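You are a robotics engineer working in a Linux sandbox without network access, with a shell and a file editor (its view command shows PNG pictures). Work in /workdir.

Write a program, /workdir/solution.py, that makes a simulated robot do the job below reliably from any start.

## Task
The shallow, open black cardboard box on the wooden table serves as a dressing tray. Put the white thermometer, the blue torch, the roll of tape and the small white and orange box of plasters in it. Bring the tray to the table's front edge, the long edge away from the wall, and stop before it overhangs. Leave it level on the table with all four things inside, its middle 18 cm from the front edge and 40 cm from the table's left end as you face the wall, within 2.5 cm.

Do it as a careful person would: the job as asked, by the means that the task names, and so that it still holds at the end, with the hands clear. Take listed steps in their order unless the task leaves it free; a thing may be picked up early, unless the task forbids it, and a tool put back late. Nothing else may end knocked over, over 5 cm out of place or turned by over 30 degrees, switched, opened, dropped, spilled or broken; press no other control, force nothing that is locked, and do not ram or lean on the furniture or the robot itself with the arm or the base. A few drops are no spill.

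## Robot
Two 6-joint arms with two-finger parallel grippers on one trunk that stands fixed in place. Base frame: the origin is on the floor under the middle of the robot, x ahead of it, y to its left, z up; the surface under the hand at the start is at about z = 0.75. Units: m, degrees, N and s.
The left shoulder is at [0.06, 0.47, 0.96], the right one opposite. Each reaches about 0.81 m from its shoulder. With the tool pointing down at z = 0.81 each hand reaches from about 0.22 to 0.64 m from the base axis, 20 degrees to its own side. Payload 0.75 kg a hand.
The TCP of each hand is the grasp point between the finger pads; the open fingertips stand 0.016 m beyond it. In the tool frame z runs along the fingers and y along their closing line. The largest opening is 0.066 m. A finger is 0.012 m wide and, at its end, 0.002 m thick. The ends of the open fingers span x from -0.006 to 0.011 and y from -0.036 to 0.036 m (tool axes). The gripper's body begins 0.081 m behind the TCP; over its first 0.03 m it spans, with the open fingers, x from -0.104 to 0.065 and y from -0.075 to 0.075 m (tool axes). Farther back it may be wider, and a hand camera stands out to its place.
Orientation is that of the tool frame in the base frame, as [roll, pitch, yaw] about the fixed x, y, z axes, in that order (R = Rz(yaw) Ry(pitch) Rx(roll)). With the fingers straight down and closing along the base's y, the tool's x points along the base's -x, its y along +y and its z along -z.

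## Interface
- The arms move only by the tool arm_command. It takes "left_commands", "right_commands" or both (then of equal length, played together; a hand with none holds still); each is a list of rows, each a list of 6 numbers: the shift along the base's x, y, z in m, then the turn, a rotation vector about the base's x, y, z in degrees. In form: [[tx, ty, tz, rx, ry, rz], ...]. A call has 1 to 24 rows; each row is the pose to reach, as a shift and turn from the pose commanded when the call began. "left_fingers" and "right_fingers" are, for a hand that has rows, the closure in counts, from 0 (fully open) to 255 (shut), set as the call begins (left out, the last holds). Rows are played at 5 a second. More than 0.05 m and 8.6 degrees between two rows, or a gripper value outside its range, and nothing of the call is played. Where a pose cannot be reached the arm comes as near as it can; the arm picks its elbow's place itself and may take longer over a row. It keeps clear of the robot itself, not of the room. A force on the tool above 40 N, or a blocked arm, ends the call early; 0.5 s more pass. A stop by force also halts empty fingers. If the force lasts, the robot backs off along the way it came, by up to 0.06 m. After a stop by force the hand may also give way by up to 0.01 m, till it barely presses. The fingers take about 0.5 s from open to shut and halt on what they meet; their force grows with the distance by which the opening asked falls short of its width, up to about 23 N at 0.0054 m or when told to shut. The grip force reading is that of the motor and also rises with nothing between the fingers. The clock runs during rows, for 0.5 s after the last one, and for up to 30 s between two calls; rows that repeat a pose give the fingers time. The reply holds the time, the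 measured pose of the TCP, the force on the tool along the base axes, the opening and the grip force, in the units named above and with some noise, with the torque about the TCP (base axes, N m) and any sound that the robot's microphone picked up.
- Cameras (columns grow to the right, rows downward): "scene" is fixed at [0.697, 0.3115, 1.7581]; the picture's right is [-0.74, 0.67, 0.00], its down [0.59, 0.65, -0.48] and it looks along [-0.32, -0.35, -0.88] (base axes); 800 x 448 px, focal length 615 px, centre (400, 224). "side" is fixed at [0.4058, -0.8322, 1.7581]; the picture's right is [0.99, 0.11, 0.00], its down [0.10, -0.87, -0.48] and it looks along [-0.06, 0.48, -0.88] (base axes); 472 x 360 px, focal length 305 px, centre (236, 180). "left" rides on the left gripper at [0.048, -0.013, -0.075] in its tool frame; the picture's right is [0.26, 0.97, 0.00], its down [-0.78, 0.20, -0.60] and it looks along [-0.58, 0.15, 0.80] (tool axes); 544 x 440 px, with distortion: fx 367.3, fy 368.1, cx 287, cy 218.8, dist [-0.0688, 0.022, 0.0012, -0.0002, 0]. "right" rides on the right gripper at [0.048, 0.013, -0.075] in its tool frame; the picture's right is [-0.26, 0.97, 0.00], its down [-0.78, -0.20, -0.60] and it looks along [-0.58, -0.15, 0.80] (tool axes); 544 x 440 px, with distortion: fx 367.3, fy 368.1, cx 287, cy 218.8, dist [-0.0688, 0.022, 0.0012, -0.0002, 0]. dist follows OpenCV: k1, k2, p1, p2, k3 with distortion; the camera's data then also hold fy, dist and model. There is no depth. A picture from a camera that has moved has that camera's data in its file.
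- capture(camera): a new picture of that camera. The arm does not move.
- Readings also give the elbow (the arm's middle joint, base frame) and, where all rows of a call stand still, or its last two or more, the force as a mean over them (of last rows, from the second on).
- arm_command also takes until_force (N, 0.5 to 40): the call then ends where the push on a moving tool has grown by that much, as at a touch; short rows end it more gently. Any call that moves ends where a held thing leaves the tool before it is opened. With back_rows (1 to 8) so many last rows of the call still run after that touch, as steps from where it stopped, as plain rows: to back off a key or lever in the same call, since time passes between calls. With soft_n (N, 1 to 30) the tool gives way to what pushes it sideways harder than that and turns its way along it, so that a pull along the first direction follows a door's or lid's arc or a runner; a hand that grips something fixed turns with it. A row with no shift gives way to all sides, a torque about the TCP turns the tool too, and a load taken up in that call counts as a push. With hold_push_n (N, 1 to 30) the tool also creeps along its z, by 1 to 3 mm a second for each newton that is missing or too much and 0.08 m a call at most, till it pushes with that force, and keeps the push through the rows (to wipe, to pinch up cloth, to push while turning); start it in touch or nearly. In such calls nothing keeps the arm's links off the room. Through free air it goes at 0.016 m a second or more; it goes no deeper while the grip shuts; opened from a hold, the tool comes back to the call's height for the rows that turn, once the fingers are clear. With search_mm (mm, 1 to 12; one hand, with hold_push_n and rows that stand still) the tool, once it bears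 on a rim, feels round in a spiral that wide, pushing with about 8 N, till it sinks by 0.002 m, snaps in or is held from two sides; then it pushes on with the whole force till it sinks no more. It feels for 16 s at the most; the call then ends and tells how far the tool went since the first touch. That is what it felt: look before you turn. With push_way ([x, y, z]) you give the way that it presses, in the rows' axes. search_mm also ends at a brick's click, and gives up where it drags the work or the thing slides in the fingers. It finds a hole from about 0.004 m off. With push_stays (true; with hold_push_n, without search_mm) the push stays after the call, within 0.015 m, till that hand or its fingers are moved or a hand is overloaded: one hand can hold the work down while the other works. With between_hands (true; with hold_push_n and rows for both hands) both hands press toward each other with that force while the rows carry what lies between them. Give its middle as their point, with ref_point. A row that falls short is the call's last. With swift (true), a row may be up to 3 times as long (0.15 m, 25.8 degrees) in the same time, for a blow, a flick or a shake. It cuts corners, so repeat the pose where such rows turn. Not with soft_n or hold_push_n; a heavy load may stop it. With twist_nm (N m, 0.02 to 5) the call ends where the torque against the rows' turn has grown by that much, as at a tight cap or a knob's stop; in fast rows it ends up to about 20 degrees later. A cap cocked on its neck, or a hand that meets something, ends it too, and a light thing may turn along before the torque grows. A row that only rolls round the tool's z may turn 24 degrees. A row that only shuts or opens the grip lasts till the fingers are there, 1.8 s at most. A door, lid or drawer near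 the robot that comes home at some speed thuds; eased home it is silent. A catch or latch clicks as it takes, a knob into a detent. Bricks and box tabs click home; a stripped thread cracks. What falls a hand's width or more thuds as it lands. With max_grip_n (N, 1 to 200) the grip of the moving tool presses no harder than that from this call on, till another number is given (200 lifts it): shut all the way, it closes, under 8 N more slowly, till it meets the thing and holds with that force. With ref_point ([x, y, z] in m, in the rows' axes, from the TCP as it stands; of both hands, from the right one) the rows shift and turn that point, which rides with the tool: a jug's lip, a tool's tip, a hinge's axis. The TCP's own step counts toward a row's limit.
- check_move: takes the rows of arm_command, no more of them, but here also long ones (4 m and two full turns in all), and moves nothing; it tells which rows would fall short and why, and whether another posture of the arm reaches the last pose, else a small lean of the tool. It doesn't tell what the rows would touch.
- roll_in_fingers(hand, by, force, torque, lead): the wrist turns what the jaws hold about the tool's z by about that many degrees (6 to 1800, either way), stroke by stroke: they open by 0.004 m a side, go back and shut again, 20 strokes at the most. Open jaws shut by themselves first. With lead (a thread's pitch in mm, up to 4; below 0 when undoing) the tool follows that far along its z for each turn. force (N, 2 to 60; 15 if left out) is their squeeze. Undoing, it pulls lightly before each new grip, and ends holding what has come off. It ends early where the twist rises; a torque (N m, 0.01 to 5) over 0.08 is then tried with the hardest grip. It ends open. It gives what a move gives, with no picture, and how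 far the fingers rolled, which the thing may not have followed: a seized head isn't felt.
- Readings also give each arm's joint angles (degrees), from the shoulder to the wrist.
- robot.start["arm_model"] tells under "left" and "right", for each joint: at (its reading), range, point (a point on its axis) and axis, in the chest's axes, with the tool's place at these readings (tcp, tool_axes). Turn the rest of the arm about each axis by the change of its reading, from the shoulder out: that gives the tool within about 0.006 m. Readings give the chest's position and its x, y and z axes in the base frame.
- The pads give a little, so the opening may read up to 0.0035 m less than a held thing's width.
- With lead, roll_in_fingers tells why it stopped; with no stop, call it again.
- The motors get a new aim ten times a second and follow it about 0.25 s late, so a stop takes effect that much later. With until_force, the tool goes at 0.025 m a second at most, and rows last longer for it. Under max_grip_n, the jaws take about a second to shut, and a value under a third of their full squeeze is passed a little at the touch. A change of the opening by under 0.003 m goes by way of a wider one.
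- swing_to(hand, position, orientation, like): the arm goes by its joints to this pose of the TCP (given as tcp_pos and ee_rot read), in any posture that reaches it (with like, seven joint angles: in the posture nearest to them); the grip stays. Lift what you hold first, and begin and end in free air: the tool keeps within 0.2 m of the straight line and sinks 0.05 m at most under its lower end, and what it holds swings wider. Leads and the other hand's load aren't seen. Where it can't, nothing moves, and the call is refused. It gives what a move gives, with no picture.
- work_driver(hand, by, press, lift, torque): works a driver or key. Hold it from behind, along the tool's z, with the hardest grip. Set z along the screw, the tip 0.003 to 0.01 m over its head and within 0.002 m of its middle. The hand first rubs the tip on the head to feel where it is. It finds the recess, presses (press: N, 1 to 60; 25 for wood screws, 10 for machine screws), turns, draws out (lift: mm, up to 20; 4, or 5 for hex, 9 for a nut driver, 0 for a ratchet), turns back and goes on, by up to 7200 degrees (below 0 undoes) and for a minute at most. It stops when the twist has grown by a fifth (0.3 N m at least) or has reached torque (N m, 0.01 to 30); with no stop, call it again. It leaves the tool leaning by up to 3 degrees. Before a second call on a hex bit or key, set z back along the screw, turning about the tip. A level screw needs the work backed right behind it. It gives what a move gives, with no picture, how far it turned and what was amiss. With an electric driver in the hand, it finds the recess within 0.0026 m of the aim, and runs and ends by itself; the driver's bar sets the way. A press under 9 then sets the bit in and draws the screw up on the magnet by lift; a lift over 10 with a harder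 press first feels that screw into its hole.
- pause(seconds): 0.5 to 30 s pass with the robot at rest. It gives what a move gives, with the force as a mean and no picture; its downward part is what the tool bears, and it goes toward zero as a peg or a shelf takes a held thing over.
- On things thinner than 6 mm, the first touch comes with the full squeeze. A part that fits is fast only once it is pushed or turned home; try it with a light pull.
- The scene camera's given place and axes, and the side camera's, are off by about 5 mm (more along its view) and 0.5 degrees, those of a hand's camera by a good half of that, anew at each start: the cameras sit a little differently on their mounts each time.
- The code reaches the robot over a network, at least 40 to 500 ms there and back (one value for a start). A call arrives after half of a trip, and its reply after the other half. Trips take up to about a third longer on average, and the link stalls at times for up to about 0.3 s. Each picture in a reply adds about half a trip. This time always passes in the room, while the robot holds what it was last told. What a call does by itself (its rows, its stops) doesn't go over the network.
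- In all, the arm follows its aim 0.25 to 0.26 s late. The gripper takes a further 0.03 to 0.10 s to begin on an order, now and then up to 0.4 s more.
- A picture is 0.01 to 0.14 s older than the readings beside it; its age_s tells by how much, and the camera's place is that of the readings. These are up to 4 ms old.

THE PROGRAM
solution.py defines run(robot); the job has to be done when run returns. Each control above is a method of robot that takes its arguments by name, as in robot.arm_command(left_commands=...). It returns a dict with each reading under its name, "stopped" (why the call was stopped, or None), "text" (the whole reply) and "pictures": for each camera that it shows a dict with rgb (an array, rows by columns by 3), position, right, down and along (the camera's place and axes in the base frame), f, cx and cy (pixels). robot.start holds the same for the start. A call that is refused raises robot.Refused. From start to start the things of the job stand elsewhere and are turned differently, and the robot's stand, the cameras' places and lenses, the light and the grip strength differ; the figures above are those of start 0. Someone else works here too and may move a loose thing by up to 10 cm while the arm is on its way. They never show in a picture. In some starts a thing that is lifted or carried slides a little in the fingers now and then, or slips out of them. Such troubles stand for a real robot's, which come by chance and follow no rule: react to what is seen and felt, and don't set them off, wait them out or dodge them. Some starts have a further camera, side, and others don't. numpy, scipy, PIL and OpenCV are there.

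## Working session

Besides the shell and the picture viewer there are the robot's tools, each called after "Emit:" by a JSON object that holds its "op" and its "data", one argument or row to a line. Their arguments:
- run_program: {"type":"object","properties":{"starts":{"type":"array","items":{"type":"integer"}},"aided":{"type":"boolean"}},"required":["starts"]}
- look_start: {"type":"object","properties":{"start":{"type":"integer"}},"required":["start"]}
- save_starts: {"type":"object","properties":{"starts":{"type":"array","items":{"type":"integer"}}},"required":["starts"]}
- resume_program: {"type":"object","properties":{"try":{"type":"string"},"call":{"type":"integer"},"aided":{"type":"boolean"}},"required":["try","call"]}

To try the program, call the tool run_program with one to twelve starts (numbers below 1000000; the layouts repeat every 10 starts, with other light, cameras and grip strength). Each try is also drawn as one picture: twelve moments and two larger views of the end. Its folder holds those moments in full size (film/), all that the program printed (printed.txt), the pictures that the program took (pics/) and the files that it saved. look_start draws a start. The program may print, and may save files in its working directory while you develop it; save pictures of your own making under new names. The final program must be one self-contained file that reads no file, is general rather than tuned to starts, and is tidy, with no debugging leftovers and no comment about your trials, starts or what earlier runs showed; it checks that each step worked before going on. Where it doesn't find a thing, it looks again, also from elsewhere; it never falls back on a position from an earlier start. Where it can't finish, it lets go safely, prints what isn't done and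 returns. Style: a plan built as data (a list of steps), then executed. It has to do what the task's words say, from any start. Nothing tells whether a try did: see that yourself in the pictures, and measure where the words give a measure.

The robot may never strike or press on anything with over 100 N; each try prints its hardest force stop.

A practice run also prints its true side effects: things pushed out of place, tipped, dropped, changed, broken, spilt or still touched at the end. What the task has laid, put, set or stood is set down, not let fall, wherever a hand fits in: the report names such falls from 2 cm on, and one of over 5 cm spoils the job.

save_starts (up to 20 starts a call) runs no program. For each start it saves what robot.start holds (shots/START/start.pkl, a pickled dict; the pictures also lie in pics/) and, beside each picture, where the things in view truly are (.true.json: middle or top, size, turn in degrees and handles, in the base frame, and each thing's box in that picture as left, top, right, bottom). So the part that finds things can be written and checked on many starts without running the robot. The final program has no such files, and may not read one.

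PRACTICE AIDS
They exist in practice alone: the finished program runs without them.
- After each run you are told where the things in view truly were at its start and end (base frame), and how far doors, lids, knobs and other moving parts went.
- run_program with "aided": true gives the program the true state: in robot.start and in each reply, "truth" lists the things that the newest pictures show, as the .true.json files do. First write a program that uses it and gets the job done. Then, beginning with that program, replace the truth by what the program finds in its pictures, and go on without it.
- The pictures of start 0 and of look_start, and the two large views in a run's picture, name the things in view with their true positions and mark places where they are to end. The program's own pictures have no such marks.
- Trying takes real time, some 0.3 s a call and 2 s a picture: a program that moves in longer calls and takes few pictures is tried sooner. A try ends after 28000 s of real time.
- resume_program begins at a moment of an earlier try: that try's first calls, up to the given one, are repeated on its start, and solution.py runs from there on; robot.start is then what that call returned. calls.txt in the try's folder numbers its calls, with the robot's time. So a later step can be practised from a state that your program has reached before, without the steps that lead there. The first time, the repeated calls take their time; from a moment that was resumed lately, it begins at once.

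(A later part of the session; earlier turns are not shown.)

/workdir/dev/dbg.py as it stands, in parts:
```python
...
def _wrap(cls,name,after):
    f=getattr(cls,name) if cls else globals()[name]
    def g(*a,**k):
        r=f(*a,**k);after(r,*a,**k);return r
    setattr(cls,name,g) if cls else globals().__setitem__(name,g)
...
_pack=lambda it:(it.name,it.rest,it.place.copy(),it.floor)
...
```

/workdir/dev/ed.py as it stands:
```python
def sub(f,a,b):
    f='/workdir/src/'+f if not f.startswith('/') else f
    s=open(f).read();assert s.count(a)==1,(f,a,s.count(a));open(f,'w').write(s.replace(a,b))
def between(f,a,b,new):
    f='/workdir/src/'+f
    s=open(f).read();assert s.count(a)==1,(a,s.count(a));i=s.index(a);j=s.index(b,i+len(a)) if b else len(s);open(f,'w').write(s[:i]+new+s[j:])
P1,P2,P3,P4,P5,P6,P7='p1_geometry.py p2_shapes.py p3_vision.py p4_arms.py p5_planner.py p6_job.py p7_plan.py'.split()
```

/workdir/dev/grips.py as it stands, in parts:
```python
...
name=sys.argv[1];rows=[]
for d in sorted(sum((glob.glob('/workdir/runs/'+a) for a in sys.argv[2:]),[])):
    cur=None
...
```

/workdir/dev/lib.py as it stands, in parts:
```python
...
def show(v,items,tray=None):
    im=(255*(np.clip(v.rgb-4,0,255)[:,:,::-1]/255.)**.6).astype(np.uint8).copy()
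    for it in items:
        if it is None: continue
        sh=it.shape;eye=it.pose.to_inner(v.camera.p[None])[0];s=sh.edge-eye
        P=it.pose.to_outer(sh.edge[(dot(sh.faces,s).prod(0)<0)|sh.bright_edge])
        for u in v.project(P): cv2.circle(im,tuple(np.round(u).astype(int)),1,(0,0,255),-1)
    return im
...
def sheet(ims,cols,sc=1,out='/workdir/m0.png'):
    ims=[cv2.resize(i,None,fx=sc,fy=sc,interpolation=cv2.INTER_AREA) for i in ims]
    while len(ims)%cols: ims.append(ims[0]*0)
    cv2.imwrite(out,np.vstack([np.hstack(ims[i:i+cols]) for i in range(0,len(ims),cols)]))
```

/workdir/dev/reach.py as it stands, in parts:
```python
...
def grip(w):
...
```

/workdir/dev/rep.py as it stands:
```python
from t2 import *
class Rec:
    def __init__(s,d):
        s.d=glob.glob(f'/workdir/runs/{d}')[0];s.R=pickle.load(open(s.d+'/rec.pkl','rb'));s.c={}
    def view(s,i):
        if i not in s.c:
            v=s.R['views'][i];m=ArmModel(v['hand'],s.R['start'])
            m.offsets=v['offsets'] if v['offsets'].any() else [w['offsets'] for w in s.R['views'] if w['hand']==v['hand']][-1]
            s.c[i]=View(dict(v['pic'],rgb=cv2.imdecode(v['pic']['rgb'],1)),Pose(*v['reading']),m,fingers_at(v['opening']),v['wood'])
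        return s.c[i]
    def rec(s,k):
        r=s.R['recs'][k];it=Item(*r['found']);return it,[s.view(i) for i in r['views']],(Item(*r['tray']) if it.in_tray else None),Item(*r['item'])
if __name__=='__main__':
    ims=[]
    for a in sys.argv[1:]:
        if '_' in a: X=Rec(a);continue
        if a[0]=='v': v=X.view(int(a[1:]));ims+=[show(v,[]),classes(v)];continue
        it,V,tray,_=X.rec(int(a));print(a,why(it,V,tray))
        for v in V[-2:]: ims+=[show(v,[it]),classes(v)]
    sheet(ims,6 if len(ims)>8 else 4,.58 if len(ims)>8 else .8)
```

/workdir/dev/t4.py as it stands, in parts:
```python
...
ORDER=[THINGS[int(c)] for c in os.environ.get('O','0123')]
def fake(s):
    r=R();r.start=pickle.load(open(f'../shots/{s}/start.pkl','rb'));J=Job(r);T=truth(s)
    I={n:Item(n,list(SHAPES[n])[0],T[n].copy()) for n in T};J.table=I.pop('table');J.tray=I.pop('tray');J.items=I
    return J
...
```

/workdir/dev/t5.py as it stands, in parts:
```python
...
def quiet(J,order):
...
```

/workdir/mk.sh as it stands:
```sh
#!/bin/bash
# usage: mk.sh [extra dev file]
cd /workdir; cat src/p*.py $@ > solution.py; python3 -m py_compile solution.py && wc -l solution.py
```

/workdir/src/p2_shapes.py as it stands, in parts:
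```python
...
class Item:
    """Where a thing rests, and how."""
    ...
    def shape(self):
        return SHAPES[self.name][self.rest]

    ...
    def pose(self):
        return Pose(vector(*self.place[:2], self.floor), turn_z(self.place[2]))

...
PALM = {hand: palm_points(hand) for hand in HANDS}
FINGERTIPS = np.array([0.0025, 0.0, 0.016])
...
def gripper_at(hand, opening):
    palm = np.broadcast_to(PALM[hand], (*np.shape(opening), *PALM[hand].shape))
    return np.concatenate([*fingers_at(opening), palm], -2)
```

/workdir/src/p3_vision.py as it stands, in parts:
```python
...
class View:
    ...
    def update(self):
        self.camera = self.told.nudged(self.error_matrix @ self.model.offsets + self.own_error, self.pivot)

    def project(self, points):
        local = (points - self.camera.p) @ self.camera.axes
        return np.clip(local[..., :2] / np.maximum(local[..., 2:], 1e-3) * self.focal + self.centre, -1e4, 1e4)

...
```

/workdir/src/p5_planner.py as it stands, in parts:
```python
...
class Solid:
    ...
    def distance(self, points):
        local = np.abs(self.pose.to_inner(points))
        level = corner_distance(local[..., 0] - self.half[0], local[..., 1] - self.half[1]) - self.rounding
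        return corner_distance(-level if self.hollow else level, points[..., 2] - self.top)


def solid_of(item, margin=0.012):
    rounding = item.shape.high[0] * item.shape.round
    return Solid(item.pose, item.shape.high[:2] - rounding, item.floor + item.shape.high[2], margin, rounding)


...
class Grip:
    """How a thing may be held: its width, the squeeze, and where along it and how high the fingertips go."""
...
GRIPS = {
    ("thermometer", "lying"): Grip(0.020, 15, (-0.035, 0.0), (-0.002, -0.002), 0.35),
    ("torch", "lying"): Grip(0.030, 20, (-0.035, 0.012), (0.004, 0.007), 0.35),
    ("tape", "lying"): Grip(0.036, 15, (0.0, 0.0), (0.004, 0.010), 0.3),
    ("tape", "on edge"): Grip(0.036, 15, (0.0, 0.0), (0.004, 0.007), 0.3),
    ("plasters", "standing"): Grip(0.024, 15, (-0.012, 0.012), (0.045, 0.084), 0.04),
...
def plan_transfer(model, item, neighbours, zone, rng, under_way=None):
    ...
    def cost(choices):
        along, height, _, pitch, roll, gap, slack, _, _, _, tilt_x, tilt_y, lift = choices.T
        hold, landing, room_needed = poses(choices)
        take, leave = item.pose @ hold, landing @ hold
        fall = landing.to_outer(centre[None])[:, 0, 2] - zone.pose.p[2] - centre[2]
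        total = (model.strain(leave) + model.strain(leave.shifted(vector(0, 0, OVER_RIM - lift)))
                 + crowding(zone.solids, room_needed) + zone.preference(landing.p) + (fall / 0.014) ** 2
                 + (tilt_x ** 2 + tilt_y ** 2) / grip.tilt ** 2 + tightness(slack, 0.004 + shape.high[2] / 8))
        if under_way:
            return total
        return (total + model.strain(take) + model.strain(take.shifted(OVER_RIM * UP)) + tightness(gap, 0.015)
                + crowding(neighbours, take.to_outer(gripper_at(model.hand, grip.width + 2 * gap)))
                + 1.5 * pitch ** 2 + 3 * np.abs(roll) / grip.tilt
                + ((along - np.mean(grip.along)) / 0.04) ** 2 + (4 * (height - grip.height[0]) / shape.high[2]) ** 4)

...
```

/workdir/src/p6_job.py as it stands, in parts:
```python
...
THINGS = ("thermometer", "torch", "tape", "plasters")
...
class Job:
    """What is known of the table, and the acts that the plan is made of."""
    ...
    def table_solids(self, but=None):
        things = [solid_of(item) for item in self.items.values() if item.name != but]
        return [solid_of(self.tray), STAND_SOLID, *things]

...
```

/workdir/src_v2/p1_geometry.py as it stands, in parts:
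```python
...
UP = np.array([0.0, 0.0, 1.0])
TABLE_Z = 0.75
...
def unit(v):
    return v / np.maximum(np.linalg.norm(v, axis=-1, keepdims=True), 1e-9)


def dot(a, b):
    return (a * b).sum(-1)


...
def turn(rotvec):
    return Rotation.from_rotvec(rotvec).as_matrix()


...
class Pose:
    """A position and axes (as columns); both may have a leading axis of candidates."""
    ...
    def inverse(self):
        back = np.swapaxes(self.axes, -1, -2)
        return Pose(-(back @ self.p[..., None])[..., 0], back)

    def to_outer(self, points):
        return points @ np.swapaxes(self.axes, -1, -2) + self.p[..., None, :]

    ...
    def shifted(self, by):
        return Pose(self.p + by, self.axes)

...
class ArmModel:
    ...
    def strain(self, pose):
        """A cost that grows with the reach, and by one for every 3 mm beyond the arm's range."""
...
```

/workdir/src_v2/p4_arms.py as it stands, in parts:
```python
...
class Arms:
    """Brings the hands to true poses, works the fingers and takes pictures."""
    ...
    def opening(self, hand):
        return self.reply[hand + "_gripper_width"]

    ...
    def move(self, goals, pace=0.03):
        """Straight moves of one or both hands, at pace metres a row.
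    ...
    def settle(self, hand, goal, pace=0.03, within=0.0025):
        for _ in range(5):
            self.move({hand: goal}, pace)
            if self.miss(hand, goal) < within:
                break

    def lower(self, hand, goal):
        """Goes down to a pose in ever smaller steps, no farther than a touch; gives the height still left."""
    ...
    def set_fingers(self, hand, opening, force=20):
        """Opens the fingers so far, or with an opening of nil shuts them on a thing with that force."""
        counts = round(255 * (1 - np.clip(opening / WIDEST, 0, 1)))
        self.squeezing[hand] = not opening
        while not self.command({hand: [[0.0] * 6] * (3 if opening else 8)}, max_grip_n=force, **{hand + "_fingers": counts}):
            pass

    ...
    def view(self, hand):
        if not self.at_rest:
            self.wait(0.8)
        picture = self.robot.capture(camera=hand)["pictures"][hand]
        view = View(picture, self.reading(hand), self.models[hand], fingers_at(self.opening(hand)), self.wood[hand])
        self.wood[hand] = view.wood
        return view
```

```bash
cd /workdir/dev; python3 - <<'E'
from ed import *
sub(P5,"Grip(0.030, 20, (-0.035, 0.012), (0.004, 0.007), 0.35)","Grip(0.030, 20, (-0.022, 0.012), (0.0, 0.003), 0.35)")
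sub(P5,"((along - np.mean(grip.along)) / 0.04) ** 2","((along - np.mean(grip.along)) / 0.025) ** 2")
E
cat > pairs.py <<'E'


# test-only: records pictures of the held thing, also with the hand tilted on purpose
_R['pairs']=[];_P={};_prng=np.random.default_rng()
def _snap(job,tag):
    it,t=job.held;v=job.arms.view(t.hand);h=it.pose.inverse()@job.arms.pose(t.hand) if tag[0]!='a' else t.hold
    _R['pairs'].append(dict(pick=_P['n'],tag=tag,view=v.index,item=_pack(it),hold=(t.hold.p,t.hold.axes)))
_rise0=Arms.rise
def _rise(arms,hand,*a,**k):
    job=_S.get('job')
    if not(job and job.held and job.held[1].hand==hand and _P.get('fresh')): return _rise0(arms,hand,*a,**k)
    _P['fresh']=False;it,t=job.held;now=arms.pose(hand);w=arms.opening(hand);tip=now.to_outer(FINGERTIPS[None])[0,2]
    arms.set_fingers(hand,w+.009);done=0
    for _ in range(30):
        th=np.radians(_prng.uniform(12,38))*_prng.choice([-1,1]);s=_prng.uniform(.003,.008)
        p=now@Pose(np.zeros(3),turn([0,th,0]));p=p.shifted((tip+s-p.to_outer(FINGERTIPS[None])[0,2])*UP);G=p.to_outer(gripper_at(hand,w+.009))
        own=solid_of(it).distance(p.to_outer(PALM[hand])).min()
        if done<2 and arms.models[hand].strain(p)<1.2 and min(x.distance(G).min() for x in job.table_solids(it.name))>.008 and own>.008 and p.to_outer(PALM[hand])[:,2].min()>TABLE_Z+.045:
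            arms.move({hand:now.shifted(.004*UP)},.01);arms.settle(hand,p,.01);_snap(job,'p%+.0f/%.0f'%(np.degrees(th),s*1e3));done+=1
    arms.settle(hand,now.shifted(.004*UP),.01);arms.lower(hand,now);arms.set_fingers(hand,0.0,GRIPS[it.name,it.rest].force)
    _snap(job,'before');_rise0(arms,hand,*a,**k);_snap(job,'after lift')
Arms.rise=_rise
_take0=Job.take
def _take(job,*a): _P.update(fresh=True,n=_P.get('n',0)+1);return _take0(job,*a)
Job.take=_take
_wrap(Job,'check_tray',lambda r,job,views: job.held and _snap(job,'after carry'))
E
cat > t7.py <<'E'
from t5 import *
for s in range(10):
    J=fake(s);o,todo=quiet(J,ORDER);print(s,*o,todo,flush=True)
E
python3 t7.py; cd ..; ./mk.sh dev/dbg.py dev/pairs.py
```

```text
0 thR:1.1/7/h-2 toL:1.5/7/h3 taR:3.0/16/h5 plL:1.9/4/h65 []
1 thR:2.0/8/h-2 toL:0.3/4/h0 taL:1.6/5/h6 plL:0.7/2/h61 []
2 thR:2.1/13/h-2 toL:6.0/22/h3 taR:2.2/9/h7 plR:1.5/5/h63 []
3 thR:1.0/7/h-2 toL:1.7/6/h3 taR:1.9/9/h7 plR:1.2/3/h60 []
4 thR:1.5/9/h-2 toL:1.5/7/h3 taR:2.8/14/h7 plR:2.5/12/h68 []
5 thR:2.4/10/h-2 toL:0.3/1/h1 taR:3.2/7/h7 plR:2.4/9/h62 []
6 thR>0.0/2/h-2 thL:0.5/3/h-2 toL:3.5/10/h2 taL:0.7/2/h6 plL:2.2/12/h68 []
7 thR>1.2/2/h-2 thL:1.3/2/h-2 toL:2.5/5/h3 taR>1.6/1/h6 taL:0.5/1/h5 plL:1.6/2/h61 []
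8 thR>0.0/1/h-2 thL:0.1/2/h-2 toL:0.8/4/h1 taR>0.0/0/h4 taL:1.0/7/h7 plR:1.0/4/h61 []
9 thR:1.6/3/h-2 toL:1.3/7/h3 taR:0.9/3/h7 plR:5.7/10/h80 []
1525 solution.py
```

Emit:
{"op": "run_program", "data": {
  "starts": [50,52,55,57,59],
  "aided": true
}}

```text
start 50: the program ran to its end; ended at 486 s after 382 calls; force stops 0; side effects: none; picture: runs/017_start50/film.png
truly, at the start (base frame, m): digital thermometer middle [0.371, -0.186, 0.755], turned 177.0 degrees; shoe box top [0.523, -0.001, 0.754], turned -90.0 degrees; pocket torch middle [0.283, 0.115, 0.767], turned -118.0 degrees; plaster tape roll middle [0.387, -0.095, 0.762], turned -109.0 degrees; box of fabric plasters middle [0.291, -0.017, 0.802], turned 36.0 degrees; black shoe box middle [0.523, -0.001, 0.792], turned -90.0 degrees; table front strip top [0.372, -0.2, 0.75], turned -90.0 degrees; thermometer button middle [0.425, -0.188, 0.762], slid to -0.0 (shut 0.0, open 0.001); long wrapped bandage middle [0.566, -0.216, 0.762]; long gauze roll middle [0.718, 0.14, 0.763]
truly, at the end (base frame, m): digital thermometer middle [0.419, -0.043, 0.759], turned 85.0 degrees; shoe box top [0.423, 0.002, 0.754], turned -90.0 degrees; pocket torch middle [0.429, 0.054, 0.772], turned -177.0 degrees; plaster tape roll middle [0.459, -0.042, 0.766], turned -125.0 degrees; box of fabric plasters middle [0.396, 0.087, 0.806], turned -180.0 degrees; black shoe box middle [0.423, 0.002, 0.792], turned -90.0 degrees; table front strip top [0.372, -0.2, 0.75], turned -90.0 degrees; long wrapped bandage middle [0.566, -0.216, 0.762]
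truly, parts that move: thermometer button slides from 0 (shut) to 1 (open) mm: -0 at the start, -0 to -0 on the way, -0 at the end; torch switch slides from 0 (shut) to 8 (open) mm: 0 at the start, 0 to 0.3 on the way, 0.3 at the end; clear case lid turns from 0 (shut) to 95 (open) degrees: -0 at the start, -0 to -0 on the way, -0 at the end; red latch turns from 0 (shut) to 70 (open) degrees: 0 at the start, 0 to 0 on the way, 0 at the end; first-aid box lid turns from 0 (shut) to 90 (open) degrees: -0 at the start, -0 to -0 on the way, -0 at the end
Done: all four things are in the tray, and the tray is at its place.

start 52: the program ran to its end; ended at 542 s after 405 calls; force stops 0; side effects: none; picture: runs/017_start52/film.png
truly, at the start (base frame, m): digital thermometer middle [0.325, -0.171, 0.755], turned 47.0 degrees; shoe box top [0.568, -0.042, 0.754], turned -90.0 degrees; pocket torch middle [0.337, 0.243, 0.767], turned -111.0 degrees; plaster tape roll middle [0.453, -0.098, 0.762], turned -149.0 degrees; box of fabric plasters middle [0.282, -0.061, 0.802], turned -92.0 degrees; black shoe box middle [0.568, -0.042, 0.792], turned -90.0 degrees; table front strip top [0.372, -0.25, 0.75], turned -90.0 degrees; torch switch middle [0.337, 0.24, 0.784], slid to 0.0 (shut 0.0, open 0.008); thermometer button middle [0.288, -0.21, 0.762], slid to -0.0 (shut 0.0, open 0.001); long wrapped bandage middle [0.566, -0.266, 0.762]
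truly, at the end (base frame, m): digital thermometer middle [0.426, -0.101, 0.759], turned 2.0 degrees; shoe box top [0.423, -0.046, 0.754], turned -90.0 degrees; pocket torch middle [0.429, -0.05, 0.771], turned 180.0 degrees; plaster tape roll middle [0.437, -0.136, 0.766], turned -71.0 degrees; box of fabric plasters middle [0.414, 0.019, 0.806], turned -39.0 degrees; black shoe box middle [0.423, -0.046, 0.792], turned -90.0 degrees; table front strip top [0.372, -0.25, 0.75], turned -90.0 degrees; torch switch middle [0.426, -0.049, 0.788], slid to -0.0 (shut 0.0, open 0.008); long wrapped bandage middle [0.566, -0.266, 0.762]
truly, parts that move: torch switch slides from 0 (shut) to 8 (open) mm: 0 at the start, 0 to 0 on the way, -0 at the end; thermometer button slides from 0 (shut) to 1 (open) mm: -0 at the start, -0 to -0 on the way, -0 at the end; clear case lid turns from 0 (shut) to 95 (open) degrees: -0 at the start, -0 to -0 on the way, -0 at the end; red latch turns from 0 (shut) to 70 (open) degrees: 0 at the start, 0 to 0 on the way, 0 at the end; first-aid box lid turns from 0 (shut) to 90 (open) degrees: -0 at the start, -0 to -0 on the way, -0 at the end; red carry handle turns from 0 (shut) to 90 (open) degrees: -0 at the start, -0 to -0 on the way, -0 at the end
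Done: all four things are in the tray, and the tray is at its place.

start 55: the program ran to its end; ended at 853 s after 513 calls; force stops 0; side effects: none; picture: runs/017_start55/film.png
truly, at the start (base frame, m): digital thermometer middle [0.279, -0.281, 0.755], turned 131.0 degrees; shoe box top [0.489, 0.065, 0.754], turned -90.0 degrees; pocket torch middle [0.32, 0.071, 0.767], turned 17.0 degrees; plaster tape roll middle [0.388, -0.193, 0.762], turned 130.0 degrees; box of fabric plasters middle [0.406, -0.116, 0.802], turned -94.0 degrees; black shoe box middle [0.489, 0.065, 0.792], turned -90.0 degrees; table front strip top [0.322, -0.25, 0.75], turned -90.0 degrees; torch switch middle [0.322, 0.071, 0.784], slid to 0.0 (shut 0.0, open 0.008); thermometer button middle [0.315, -0.321, 0.762], slid to -0.0 (shut 0.0, open 0.001); long wrapped bandage middle [0.516, -0.266, 0.762]; long gauze roll middle [0.668, 0.09, 0.763]; short gauze roll middle [0.702, 0.042, 0.764]
truly, at the end (base frame, m): digital thermometer middle [0.363, -0.005, 0.759], turned -90.0 degrees; shoe box top [0.374, -0.049, 0.754], turned -90.0 degrees; pocket torch middle [0.378, -0.109, 0.771], turned 180.0 degrees; plaster tape roll middle [0.407, 0.003, 0.766], turned -116.0 degrees; box of fabric plasters middle [0.357, -0.142, 0.806], turned -180.0 degrees; black shoe box middle [0.374, -0.049, 0.792], turned -90.0 degrees; table front strip top [0.322, -0.25, 0.75], turned -90.0 degrees; torch switch middle [0.376, -0.109, 0.788], slid to -0.0 (shut 0.0, open 0.008); long wrapped bandage middle [0.516, -0.266, 0.762]
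truly, parts that move: torch switch slides from 0 (shut) to 8 (open) mm: 0 at the start, 0 to 0 on the way, -0 at the end; thermometer button slides from 0 (shut) to 1 (open) mm: -0 at the start, -0 to -0 on the way, -0 at the end; red latch turns from 0 (shut) to 70 (open) degrees: 0 at the start, 0 to 0 on the way, 0 at the end; clear case lid turns from 0 (shut) to 95 (open) degrees: -0 at the start, -0 to -0 on the way, -0 at the end; first-aid box lid turns from 0 (shut) to 90 (open) degrees: -0 at the start, -0 to -0 on the way, -0 at the end; red carry handle turns from 0 (shut) to 90 (open) degrees: -0 at the start, -0 to -0 on the way, -0 at the end
Done: all four things are in the tray, and the tray is at its place.

start 57: the program ran to its end; ended at 637 s after 465 calls; force stops 0; side effects: none; picture: runs/017_start57/film.png
truly, at the start (base frame, m): digital thermometer middle [0.344, -0.143, 0.755], turned 177.0 degrees; shoe box top [0.516, 0.09, 0.754], turned -90.0 degrees; pocket torch middle [0.296, 0.142, 0.767], turned -17.0 degrees; plaster tape roll middle [0.442, -0.259, 0.762], turned 144.0 degrees; box of fabric plasters middle [0.313, 0.026, 0.802], turned 34.0 degrees; black shoe box middle [0.516, 0.09, 0.792], turned -90.0 degrees; table front strip top [0.322, -0.25, 0.75], turned -90.0 degrees; thermometer button middle [0.398, -0.146, 0.762], slid to -0.0 (shut 0.0, open 0.001); torch switch middle [0.299, 0.141, 0.784], slid to 0.0 (shut 0.0, open 0.008); long wrapped bandage middle [0.516, -0.266, 0.762]; torn foil wrapper middle [0.612, -0.319, 0.753]; paper scrap middle [0.578, -0.383, 0.754]; red latch middle [0.71, -0.113, 0.848], turned to 0.0 degrees (shut 0.0, open 70.0); torn paper sleeve middle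 [0.641, -0.286, 0.754]; long gauze roll middle [0.668, 0.09, 0.763]; clear case lid middle [0.559, -0.498, 0.778], turned to -0.0 degrees (shut 0.0, open 95.0)
truly, at the end (base frame, m): digital thermometer middle [0.365, -0.002, 0.759], turned -85.0 degrees; shoe box top [0.371, -0.045, 0.754], turned -90.0 degrees; pocket torch middle [0.378, -0.101, 0.771], turned 152.0 degrees; plaster tape roll middle [0.408, 0.015, 0.766], turned -134.0 degrees; box of fabric plasters middle [0.405, -0.051, 0.806], turned 111.0 degrees; black shoe box middle [0.371, -0.045, 0.792], turned -90.0 degrees; table front strip top [0.322, -0.25, 0.75], turned -90.0 degrees; torch switch middle [0.375, -0.1, 0.788], slid to 0.0 (shut 0.0, open 0.008); long wrapped bandage middle [0.516, -0.266, 0.762]
truly, parts that move: thermometer button slides from 0 (shut) to 1 (open) mm: -0 at the start, -0 to -0 on the way, -0 at the end; torch switch slides from 0 (shut) to 8 (open) mm: 0 at the start, 0 to 0 on the way, 0 at the end; red latch turns from 0 (shut) to 70 (open) degrees: 0 at the start, 0 to 0 on the way, 0 at the end; clear case lid turns from 0 (shut) to 95 (open) degrees: -0 at the start, -0 to -0 on the way, -0 at the end; first-aid box lid turns from 0 (shut) to 90 (open) degrees: -0 at the start, -0 to -0 on the way, -0 at the end; red carry handle turns from 0 (shut) to 90 (open) degrees: -0 at the start, -0 to -0 on the way, -0 at the end
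Done: all four things are in the tray, and the tray is at its place.

start 59: the program ran to its end; ended at 446 s after 335 calls; force stops 0; side effects: none; picture: runs/017_start59/film.png
truly, at the start (base frame, m): digital thermometer middle [0.227, -0.346, 0.755], turned -114.0 degrees; shoe box top [0.501, -0.013, 0.754], turned -90.0 degrees; pocket torch middle [0.3, 0.24, 0.767], turned 38.0 degrees; plaster tape roll middle [0.43, -0.351, 0.762], turned -177.0 degrees; box of fabric plasters middle [0.211, -0.023, 0.802], turned 88.0 degrees; black shoe box middle [0.501, -0.013, 0.792], turned -90.0 degrees; table front strip top [0.322, -0.3, 0.75], turned -90.0 degrees; torch switch middle [0.302, 0.242, 0.784], slid to 0.0 (shut 0.0, open 0.008); long wrapped bandage middle [0.516, -0.316, 0.762]; long gauze roll middle [0.668, 0.04, 0.763]; red latch middle [0.71, -0.163, 0.848], turned to 0.0 degrees (shut 0.0, open 70.0); torn foil wrapper middle [0.612, -0.369, 0.753]; paper scrap middle [0.578, -0.433, 0.754]; torn paper sleeve middle [0.641, -0.336, 0.754]; short gauze roll middle [0.702, -0.008, 0.764]
truly, at the end (base frame, m): digital thermometer middle [0.367, -0.123, 0.759], turned 83.0 degrees; shoe box top [0.372, -0.098, 0.754], turned -91.0 degrees; pocket torch middle [0.38, -0.04, 0.771], turned 178.0 degrees; plaster tape roll middle [0.416, -0.14, 0.766], turned 66.0 degrees; box of fabric plasters middle [0.349, 0.0, 0.806], turned 180.0 degrees; black shoe box middle [0.372, -0.098, 0.792], turned -91.0 degrees; table front strip top [0.322, -0.3, 0.75], turned -90.0 degrees; thermometer button middle [0.361, -0.176, 0.766], slid to -0.0 (shut 0.0, open 0.001); long wrapped bandage middle [0.516, -0.316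, 0.762]
truly, parts that move: torch switch slides from 0 (shut) to 8 (open) mm: 0 at the start, 0 to 0 on the way, -0 at the end; red latch turns from 0 (shut) to 70 (open) degrees: 0 at the start, 0 to 0 on the way, 0 at the end; thermometer button slides from 0 (shut) to 1 (open) mm: -0 at the start, -0 to -0 on the way, -0 at the end; clear case lid turns from 0 (shut) to 95 (open) degrees: -0 at the start, -0 to -0 on the way, -0 at the end; first-aid box lid turns from 0 (shut) to 90 (open) degrees: -0 at the start, -0 to -0 on the way, -0 at the end; red carry handle turns from 0 (shut) to 90 (open) degrees: -0 at the start, -0 to -0 on the way, -0 at the end
Done: all four things are in the tray, and the tray is at its place.
```

```bash
cd /workdir; python3 dev/summ.py '017_*' | cut -c1-600; python3 dev/grips.py torch '017_*'; cd dev; cat > pv.py <<'E'
from rep import *
import itertools
def picks(pat):
    for d in sorted(glob.glob('/workdir/runs/'+pat)):
        X=Rec(d.split('/')[-1])
        for n,g in itertools.groupby(X.R['pairs'],key=lambda p:p['pick']):
            g=list(g);b=[p for p in g if p['tag']=='before']
            if b: yield X,b[0],[p for p in g if p is not b[0]]
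def region(X,b):
    it=Item(*b['item']);v=X.view(b['view']);rd=Pose(*X.R['views'][b['view']]['reading'])
    return it,v
if __name__=='__main__':
    ims=[]
    for X,b,rest in picks(sys.argv[1]):
        it,v=region(X,b)
        if it.name[:2] not in sys.argv[2]: continue
        row=[show(v,[it])]
        for p in sorted(rest,key=lambda p:p['tag'][0])[:4]:
            im=show(X.view(p['view']),[]);cv2.putText(im,p['tag'],(10,40),0,1.3,(0,255,255),3);row.append(im)
        ims+=(row+[row[0]*0]*5)[:5]
    sheet(ims,5,.5)
E
python3 pv.py '017_start5[09]' 'th to pl'
```

```text
start50 [20.4 find plasters] theR1.1 torL1.7 <rec8 torch moved 102> <rec8 torch lyin err 102 m0.00> torL2.0 <rec10 torch moved 102> torL2.3 tapR2.0 plaL1.5 miss100 miss2
start52 theR2.7 torLr0.6 torR4.4 tapR3.7 plaL1.3 miss142 miss2
start55 [28.1 find torch] theRr0.0 theL0.4 torL2.5 tapRr0.0 tapL0.3 <take:tape left 8.3> <set_:tape left 6.8> plaR3.0 miss160 miss3
start57 theRr0.7 theL1.8 torL2.7 tapRr1.2 tapL0.6 plaL1.8 miss196 miss5
start59 theR1.8 torL2.3 tapR1.0 plaL6.6 miss147 miss2
017_52 l al-14 h2 p-23/-0 e-4/+2  l0.5 w28.1 N18.9  dz-1 t9
017_57 l al-12 h2 p13/-0 e+0/+6  l-0.3 w28.2 N19.3  dz-2 t11
017_55 l al-6 h1 p18/-0 e+5/+6  l0.4 w28.4 N18.9  dz-1 t9
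017_52 r al1 h2 p15/14 e-3/+1  l0.3 w29.6 N19.0  dz-2 t5
017_59 l al1 h1 p18/-1 e-0/+1  l-0.7 w28.2 N18.0  dz-2 t5
017_50 l al4 h3 p14/-2 e-6/-5  l2.5 w32.9 N18.7  dz-1 t105
```

View /workdir/m0.png

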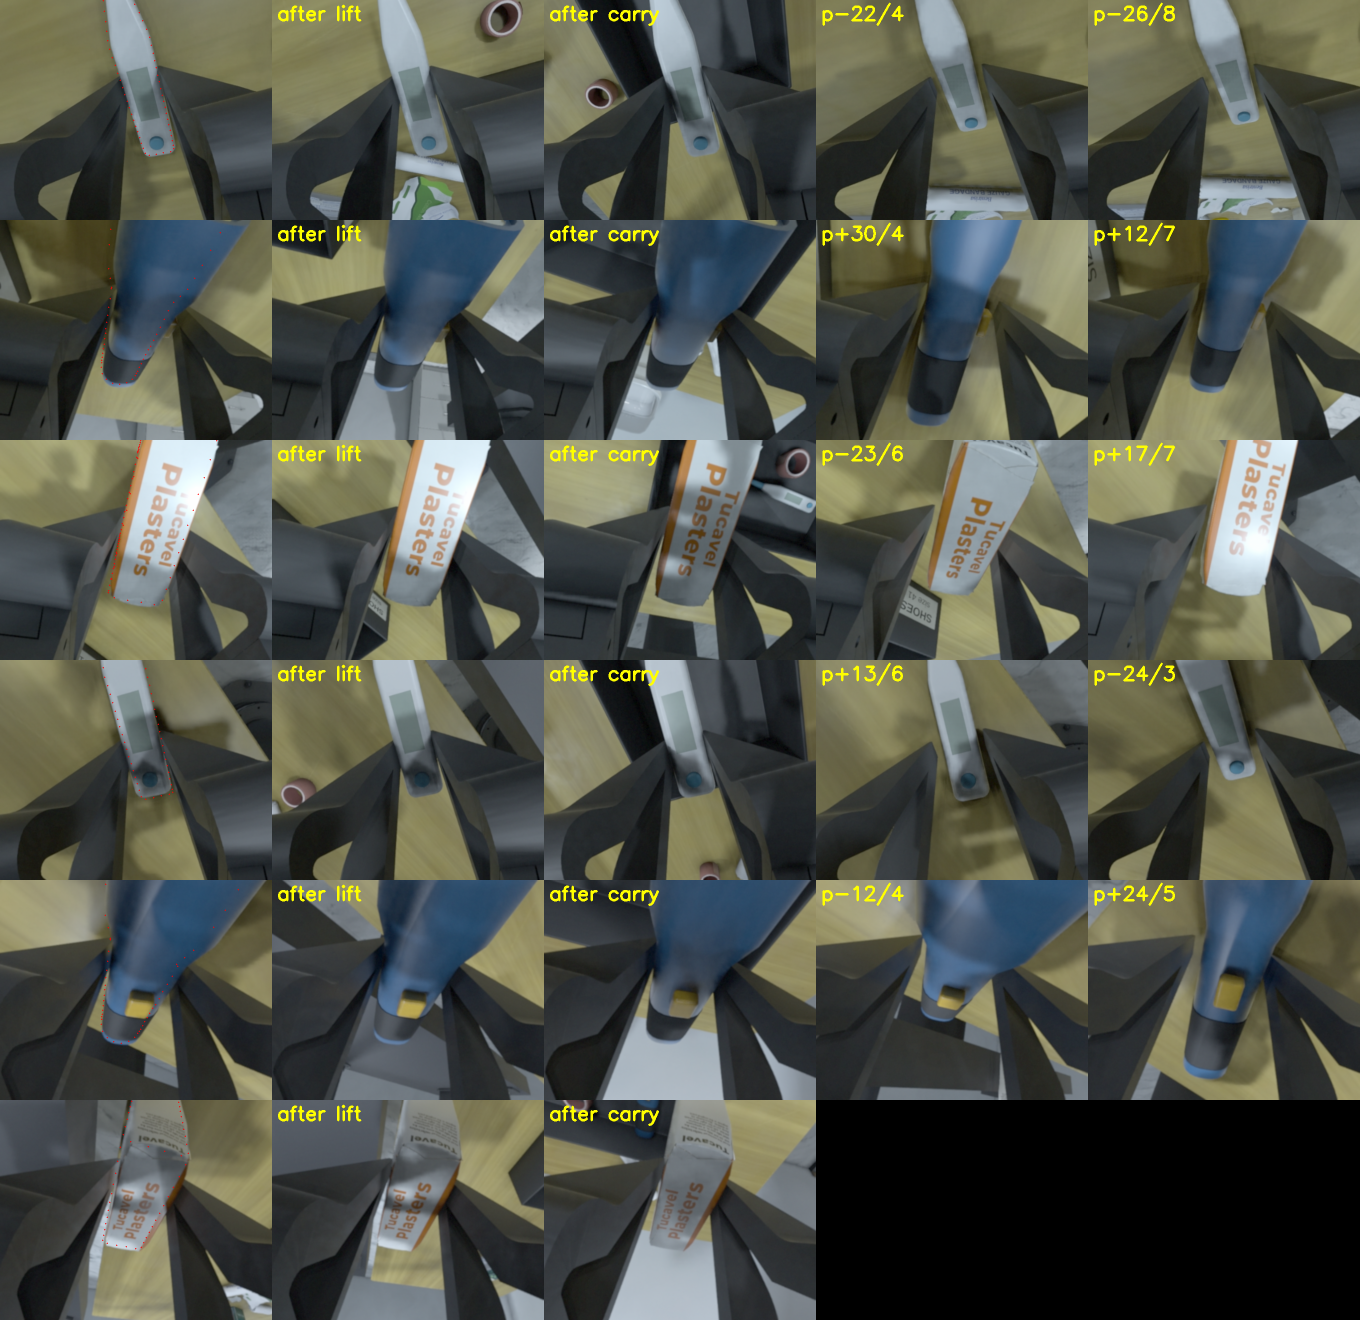

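```bash
cd /workdir/dev; cat > pc.py <<'E'
from pv import *
def mask(v,it,grow):
    m=np.zeros(v.clear.shape,np.uint8)
    for h in it.shape.hulls: cv2.fillConvexPoly(m,cv2.convexHull(v.project(it.pose.to_outer(h.points)).astype(np.int32)),1)
    k=cv2.getStructuringElement(cv2.MORPH_ELLIPSE,(2*abs(grow)+1,)*2)
    m=cv2.dilate(m,k) if grow>0 else cv2.erode(m,k)
    m[:12]=m[-12:]=0;m[:,:12]=m[:,-12:]=0
    return m>0
def feat(v,sig,w,sat):
    L=np.log(cv2.GaussianBlur(v.rgb,(0,0),sig));g=L.mean(2,keepdims=True);L=(L-g)+w*g
    d=np.gradient(L,axis=0)*sig
    return d/np.sqrt(sat**2+(d**2).sum(2,keepdims=True))
def ncc(a,b,m):
    a=a[m].ravel();best=-1
    for s in(-4,0,4):
        c=np.roll(b,s,0)[m].ravel();best=max(best,a@c/np.sqrt((a@a)*(c@c)+1e-9))
    return best
D=[]
for X,b,rest in picks(sys.argv[1]):
    it,v=region(X,b);D.append((X.d[-2:],it,v,[(p['tag'],X.view(p['view'])) for p in rest]))
for sig,w,sat,grow in eval(sys.argv[2]):
    S={}
    for s,it,v,rest in D:
        m=mask(v,it,grow);a=feat(v,sig,w,sat)
        for tag,u in rest: S.setdefault((it.name,tag if tag[0]=='a' else 'p'),[]).append((ncc(a,feat(u,sig,w,sat),m),tag))
    print(sig,w,sat,grow,' | '.join('%s lift %.2f carry %.2f pert %.2f/%.2f'%(n[:3],min(S[n,'after lift'])[0],min(S[n,'after carry'])[0],max(S[n,'p'])[0],np.median([x[0] for x in S[n,'p']])) for n in THINGS),flush=True)
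if len(sys.argv)>3:
    for k,x in S.items(): print(k,*['%.2f%s'%(c,t if t[0]=='p' else '') for c,t in sorted(x)])
E
python3 pc.py '017_*' '[(s,w,t,g) for s in (2,4) for w in (.15,.5) for t in (.02,.2) for g in (-10,0)]'
```

```text
2 0.15 0.02 -10 the lift 0.75 carry 0.59 pert 0.55/0.15 | tor lift 0.42 carry 0.18 pert 0.24/0.07 | tap lift 0.28 carry 0.35 pert 0.28/0.09 | pla lift 0.80 carry 0.72 pert 0.23/0.06
2 0.15 0.02 0 the lift 0.70 carry 0.54 pert 0.50/0.24 | tor lift 0.41 carry 0.23 pert 0.22/0.08 | tap lift 0.39 carry 0.33 pert 0.19/0.11 | pla lift 0.80 carry 0.65 pert 0.24/0.06
2 0.15 0.2 -10 the lift 0.84 carry 0.77 pert 0.57/0.07 | tor lift 0.34 carry 0.17 pert 0.23/0.06 | tap lift 0.34 carry 0.42 pert 0.38/0.05 | pla lift 0.84 carry 0.67 pert 0.22/0.05
2 0.15 0.2 0 the lift 0.74 carry 0.66 pert 0.51/0.17 | tor lift 0.35 carry 0.25 pert 0.20/0.07 | tap lift 0.49 carry 0.41 pert 0.31/0.08 | pla lift 0.84 carry 0.58 pert 0.22/0.05
2 0.5 0.02 -10 the lift 0.70 carry 0.40 pert 0.51/0.17 | tor lift 0.46 carry 0.11 pert 0.25/0.11 | tap lift 0.11 carry 0.24 pert 0.32/0.12 | pla lift 0.79 carry 0.58 pert 0.26/0.04
2 0.5 0.02 0 the lift 0.64 carry 0.44 pert 0.48/0.20 | tor lift 0.43 carry 0.17 pert 0.23/0.13 | tap lift 0.23 carry 0.24 pert 0.24/0.11 | pla lift 0.79 carry 0.56 pert 0.24/0.06
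2 0.5 0.2 -10 the lift 0.80 carry 0.57 pert 0.58/0.10 | tor lift 0.38 carry 0.26 pert 0.30/0.07 | tap lift 0.13 carry 0.40 pert 0.39/0.07 | pla lift 0.84 carry 0.73 pert 0.23/0.04
2 0.5 0.2 0 the lift 0.68 carry 0.51 pert 0.50/0.16 | tor lift 0.36 carry 0.32 pert 0.26/0.08 | tap lift 0.26 carry 0.46 pert 0.31/0.09 | pla lift 0.84 carry 0.69 pert 0.19/0.05
4 0.15 0.02 -10 the lift 0.78 carry 0.60 pert 0.72/0.22 | tor lift 0.61 carry 0.16 pert 0.36/0.09 | tap lift 0.37 carry 0.42 pert 0.39/0.12 | pla lift 0.80 carry 0.67 pert 0.31/0.11
4 0.15 0.02 0 the lift 0.75 carry 0.58 pert 0.60/0.31 | tor lift 0.60 carry 0.23 pert 0.31/0.13 | tap lift 0.48 carry 0.40 pert 0.29/0.16 | pla lift 0.79 carry 0.63 pert 0.35/0.09
4 0.15 0.2 -10 the lift 0.89 carry 0.79 pert 0.71/0.09 | tor lift 0.60 carry 0.37 pert 0.31/0.06 | tap lift 0.39 carry 0.45 pert 0.49/0.12 | pla lift 0.85 carry 0.59 pert 0.32/0.05
4 0.15 0.2 0 the lift 0.76 carry 0.70 pert 0.61/0.29 | tor lift 0.57 carry 0.44 pert 0.26/0.10 | tap lift 0.52 carry 0.50 pert 0.36/0.17 | pla lift 0.85 carry 0.54 pert 0.30/0.04
4 0.5 0.02 -10 the lift 0.69 carry 0.38 pert 0.65/0.21 | tor lift 0.58 carry 0.08 pert 0.35/0.15 | tap lift 0.15 carry 0.33 pert 0.40/0.12 | pla lift 0.84 carry 0.47 pert 0.30/0.11
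4 0.5 0.02 0 the lift 0.66 carry 0.42 pert 0.55/0.27 | tor lift 0.59 carry 0.15 pert 0.32/0.17 | tap lift 0.26 carry 0.31 pert 0.32/0.14 | pla lift 0.84 carry 0.47 pert 0.33/0.11
4 0.5 0.2 -10 the lift 0.80 carry 0.57 pert 0.71/0.21 | tor lift 0.66 carry 0.49 pert 0.34/0.12 | tap lift 0.19 carry 0.45 pert 0.50/0.12 | pla lift 0.82 carry 0.52 pert 0.30/0.05
4 0.5 0.2 0 the lift 0.69 carry 0.57 pert 0.58/0.27 | tor lift 0.61 carry 0.50 pert 0.30/0.16 | tap lift 0.31 carry 0.45 pert 0.37/0.17 | pla lift 0.84 carry 0.51 pert 0.27/0.08
```

```bash
cd /workdir/dev; cat > pc2.py <<'E'
from pv import *
def sameness(item,before,after,sig,k,parts):
    inside=np.zeros(before.clear.shape,np.uint8)
    for P in ([h.points for h in item.shape.hulls] if parts else [item.shape.corners]):
        cv2.fillConvexPoly(inside,cv2.convexHull(before.project(item.pose.to_outer(P)).astype(np.int32)),1)
    s=[]
    for view in(before,after):
        t=np.log(cv2.GaussianBlur(view.rgb,(0,0),sig));s.append(unit(np.gradient(t-k*t.mean(2,keepdims=True),axis=0)[inside>0].ravel()))
    return dot(*s)
D=[]
for X,b,rest in picks('017_*'):
    it,v=region(X,b);D.append((it,v,[(p['tag'],X.view(p['view'])) for p in rest]))
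for sig,k,parts in eval(sys.argv[1]):
    S={}
    for it,v,rest in D:
        for tag,u in rest: S.setdefault((it.name,tag if tag[0]=='a' else 'p'),[]).append((sameness(it,v,u,sig,k,parts),tag))
    print(sig,k,parts,' | '.join('%s %.2f %.2f p %.2f/%.2f'%(n[:3],min(S[n,'after lift'])[0],min(S[n,'after carry'])[0],max(S[n,'p'])[0],np.median([x[0] for x in S[n,'p']])) for n in THINGS),flush=True)
for k,x in sorted(S.items()): print(k,*['%.2f%s'%(c,t if t[0]=='p' else '') for c,t in sorted(x)])
E
python3 pc2.py '[(s,k,p) for s in (3,6) for k in (.6,.85) for p in (0,1)]+[(4,.8,1)]'
```

```text
3 0.6 0 the 0.66 0.54 p 0.49/0.15 | tor 0.28 0.27 p 0.25/0.04 | tap 0.27 0.18 p 0.22/-0.02 | pla 0.83 0.55 p 0.20/0.02
3 0.6 1 the 0.68 0.54 p 0.52/0.15 | tor 0.27 0.25 p 0.25/0.03 | tap 0.27 0.18 p 0.22/-0.02 | pla 0.83 0.55 p 0.20/0.02
3 0.85 0 the 0.76 0.62 p 0.46/0.13 | tor 0.34 0.31 p 0.16/0.02 | tap 0.54 0.14 p 0.16/-0.02 | pla 0.87 0.52 p 0.21/-0.02
3 0.85 1 the 0.76 0.62 p 0.51/0.15 | tor 0.31 0.29 p 0.17/0.02 | tap 0.54 0.14 p 0.16/-0.02 | pla 0.87 0.52 p 0.21/-0.02
6 0.6 0 the 0.69 0.58 p 0.58/0.24 | tor 0.51 0.51 p 0.34/0.07 | tap 0.23 0.42 p 0.45/0.11 | pla 0.89 0.43 p 0.29/0.09
6 0.6 1 the 0.70 0.58 p 0.62/0.25 | tor 0.52 0.50 p 0.36/0.05 | tap 0.23 0.42 p 0.45/0.11 | pla 0.89 0.43 p 0.29/0.09
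6 0.85 0 the 0.78 0.73 p 0.60/0.25 | tor 0.52 0.46 p 0.30/0.04 | tap 0.54 0.41 p 0.38/0.10 | pla 0.87 0.52 p 0.32/0.08
6 0.85 1 the 0.78 0.74 p 0.62/0.26 | tor 0.50 0.44 p 0.30/0.02 | tap 0.54 0.41 p 0.38/0.10 | pla 0.87 0.52 p 0.32/0.08
4 0.8 1 the 0.75 0.68 p 0.56/0.19 | tor 0.38 0.35 p 0.21/0.02 | tap 0.46 0.27 p 0.25/0.01 | pla 0.86 0.51 p 0.25/-0.01
('plasters', 'after carry') 0.51 0.63 0.69 0.79 0.83
('plasters', 'after lift') 0.86 0.89 0.90 0.92 0.98
('plasters', 'p') -0.06p-14/4 -0.02p+36/6 -0.01p-35/6 -0.01p+27/6 -0.00p+18/3 0.09p+21/5 0.13p+17/7 0.25p-23/6
('tape', 'after carry') 0.27 0.45 0.47 0.52 0.59 0.64 0.65
('tape', 'after lift') 0.46 0.66 0.68 0.75 0.81 0.90 0.90
('tape', 'p') -0.18p-34/6 -0.02p+22/3 -0.00p-36/5 0.01p-22/3 0.02p+22/4 0.05p+37/6 0.11p-15/4 0.25p-15/7
('thermometer', 'after carry') 0.68 0.70 0.72 0.74 0.83 0.84 0.90
('thermometer', 'after lift') 0.75 0.80 0.81 0.84 0.90 0.94 0.96
('thermometer', 'p') -0.07p-24/3 0.04p-13/7 0.09p-26/8 0.10p-22/4 0.13p-23/3 0.19p+34/3 0.21p+15/5 0.31p+21/7 0.31p+20/3 0.44p+13/6 0.56p+13/8
('torch', 'after carry') 0.35 0.51 0.60 0.75 0.86 0.92
('torch', 'after lift') 0.38 0.88 0.89 0.91 0.93 0.94
('torch', 'p') -0.04p+18/4 -0.04p+25/5 -0.01p-25/6 -0.00p+21/6 0.01p+13/7 0.01p+24/5 0.03p+30/7 0.06p-29/5 0.12p+12/7 0.17p+31/4 0.19p+30/4 0.21p-12/4
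```

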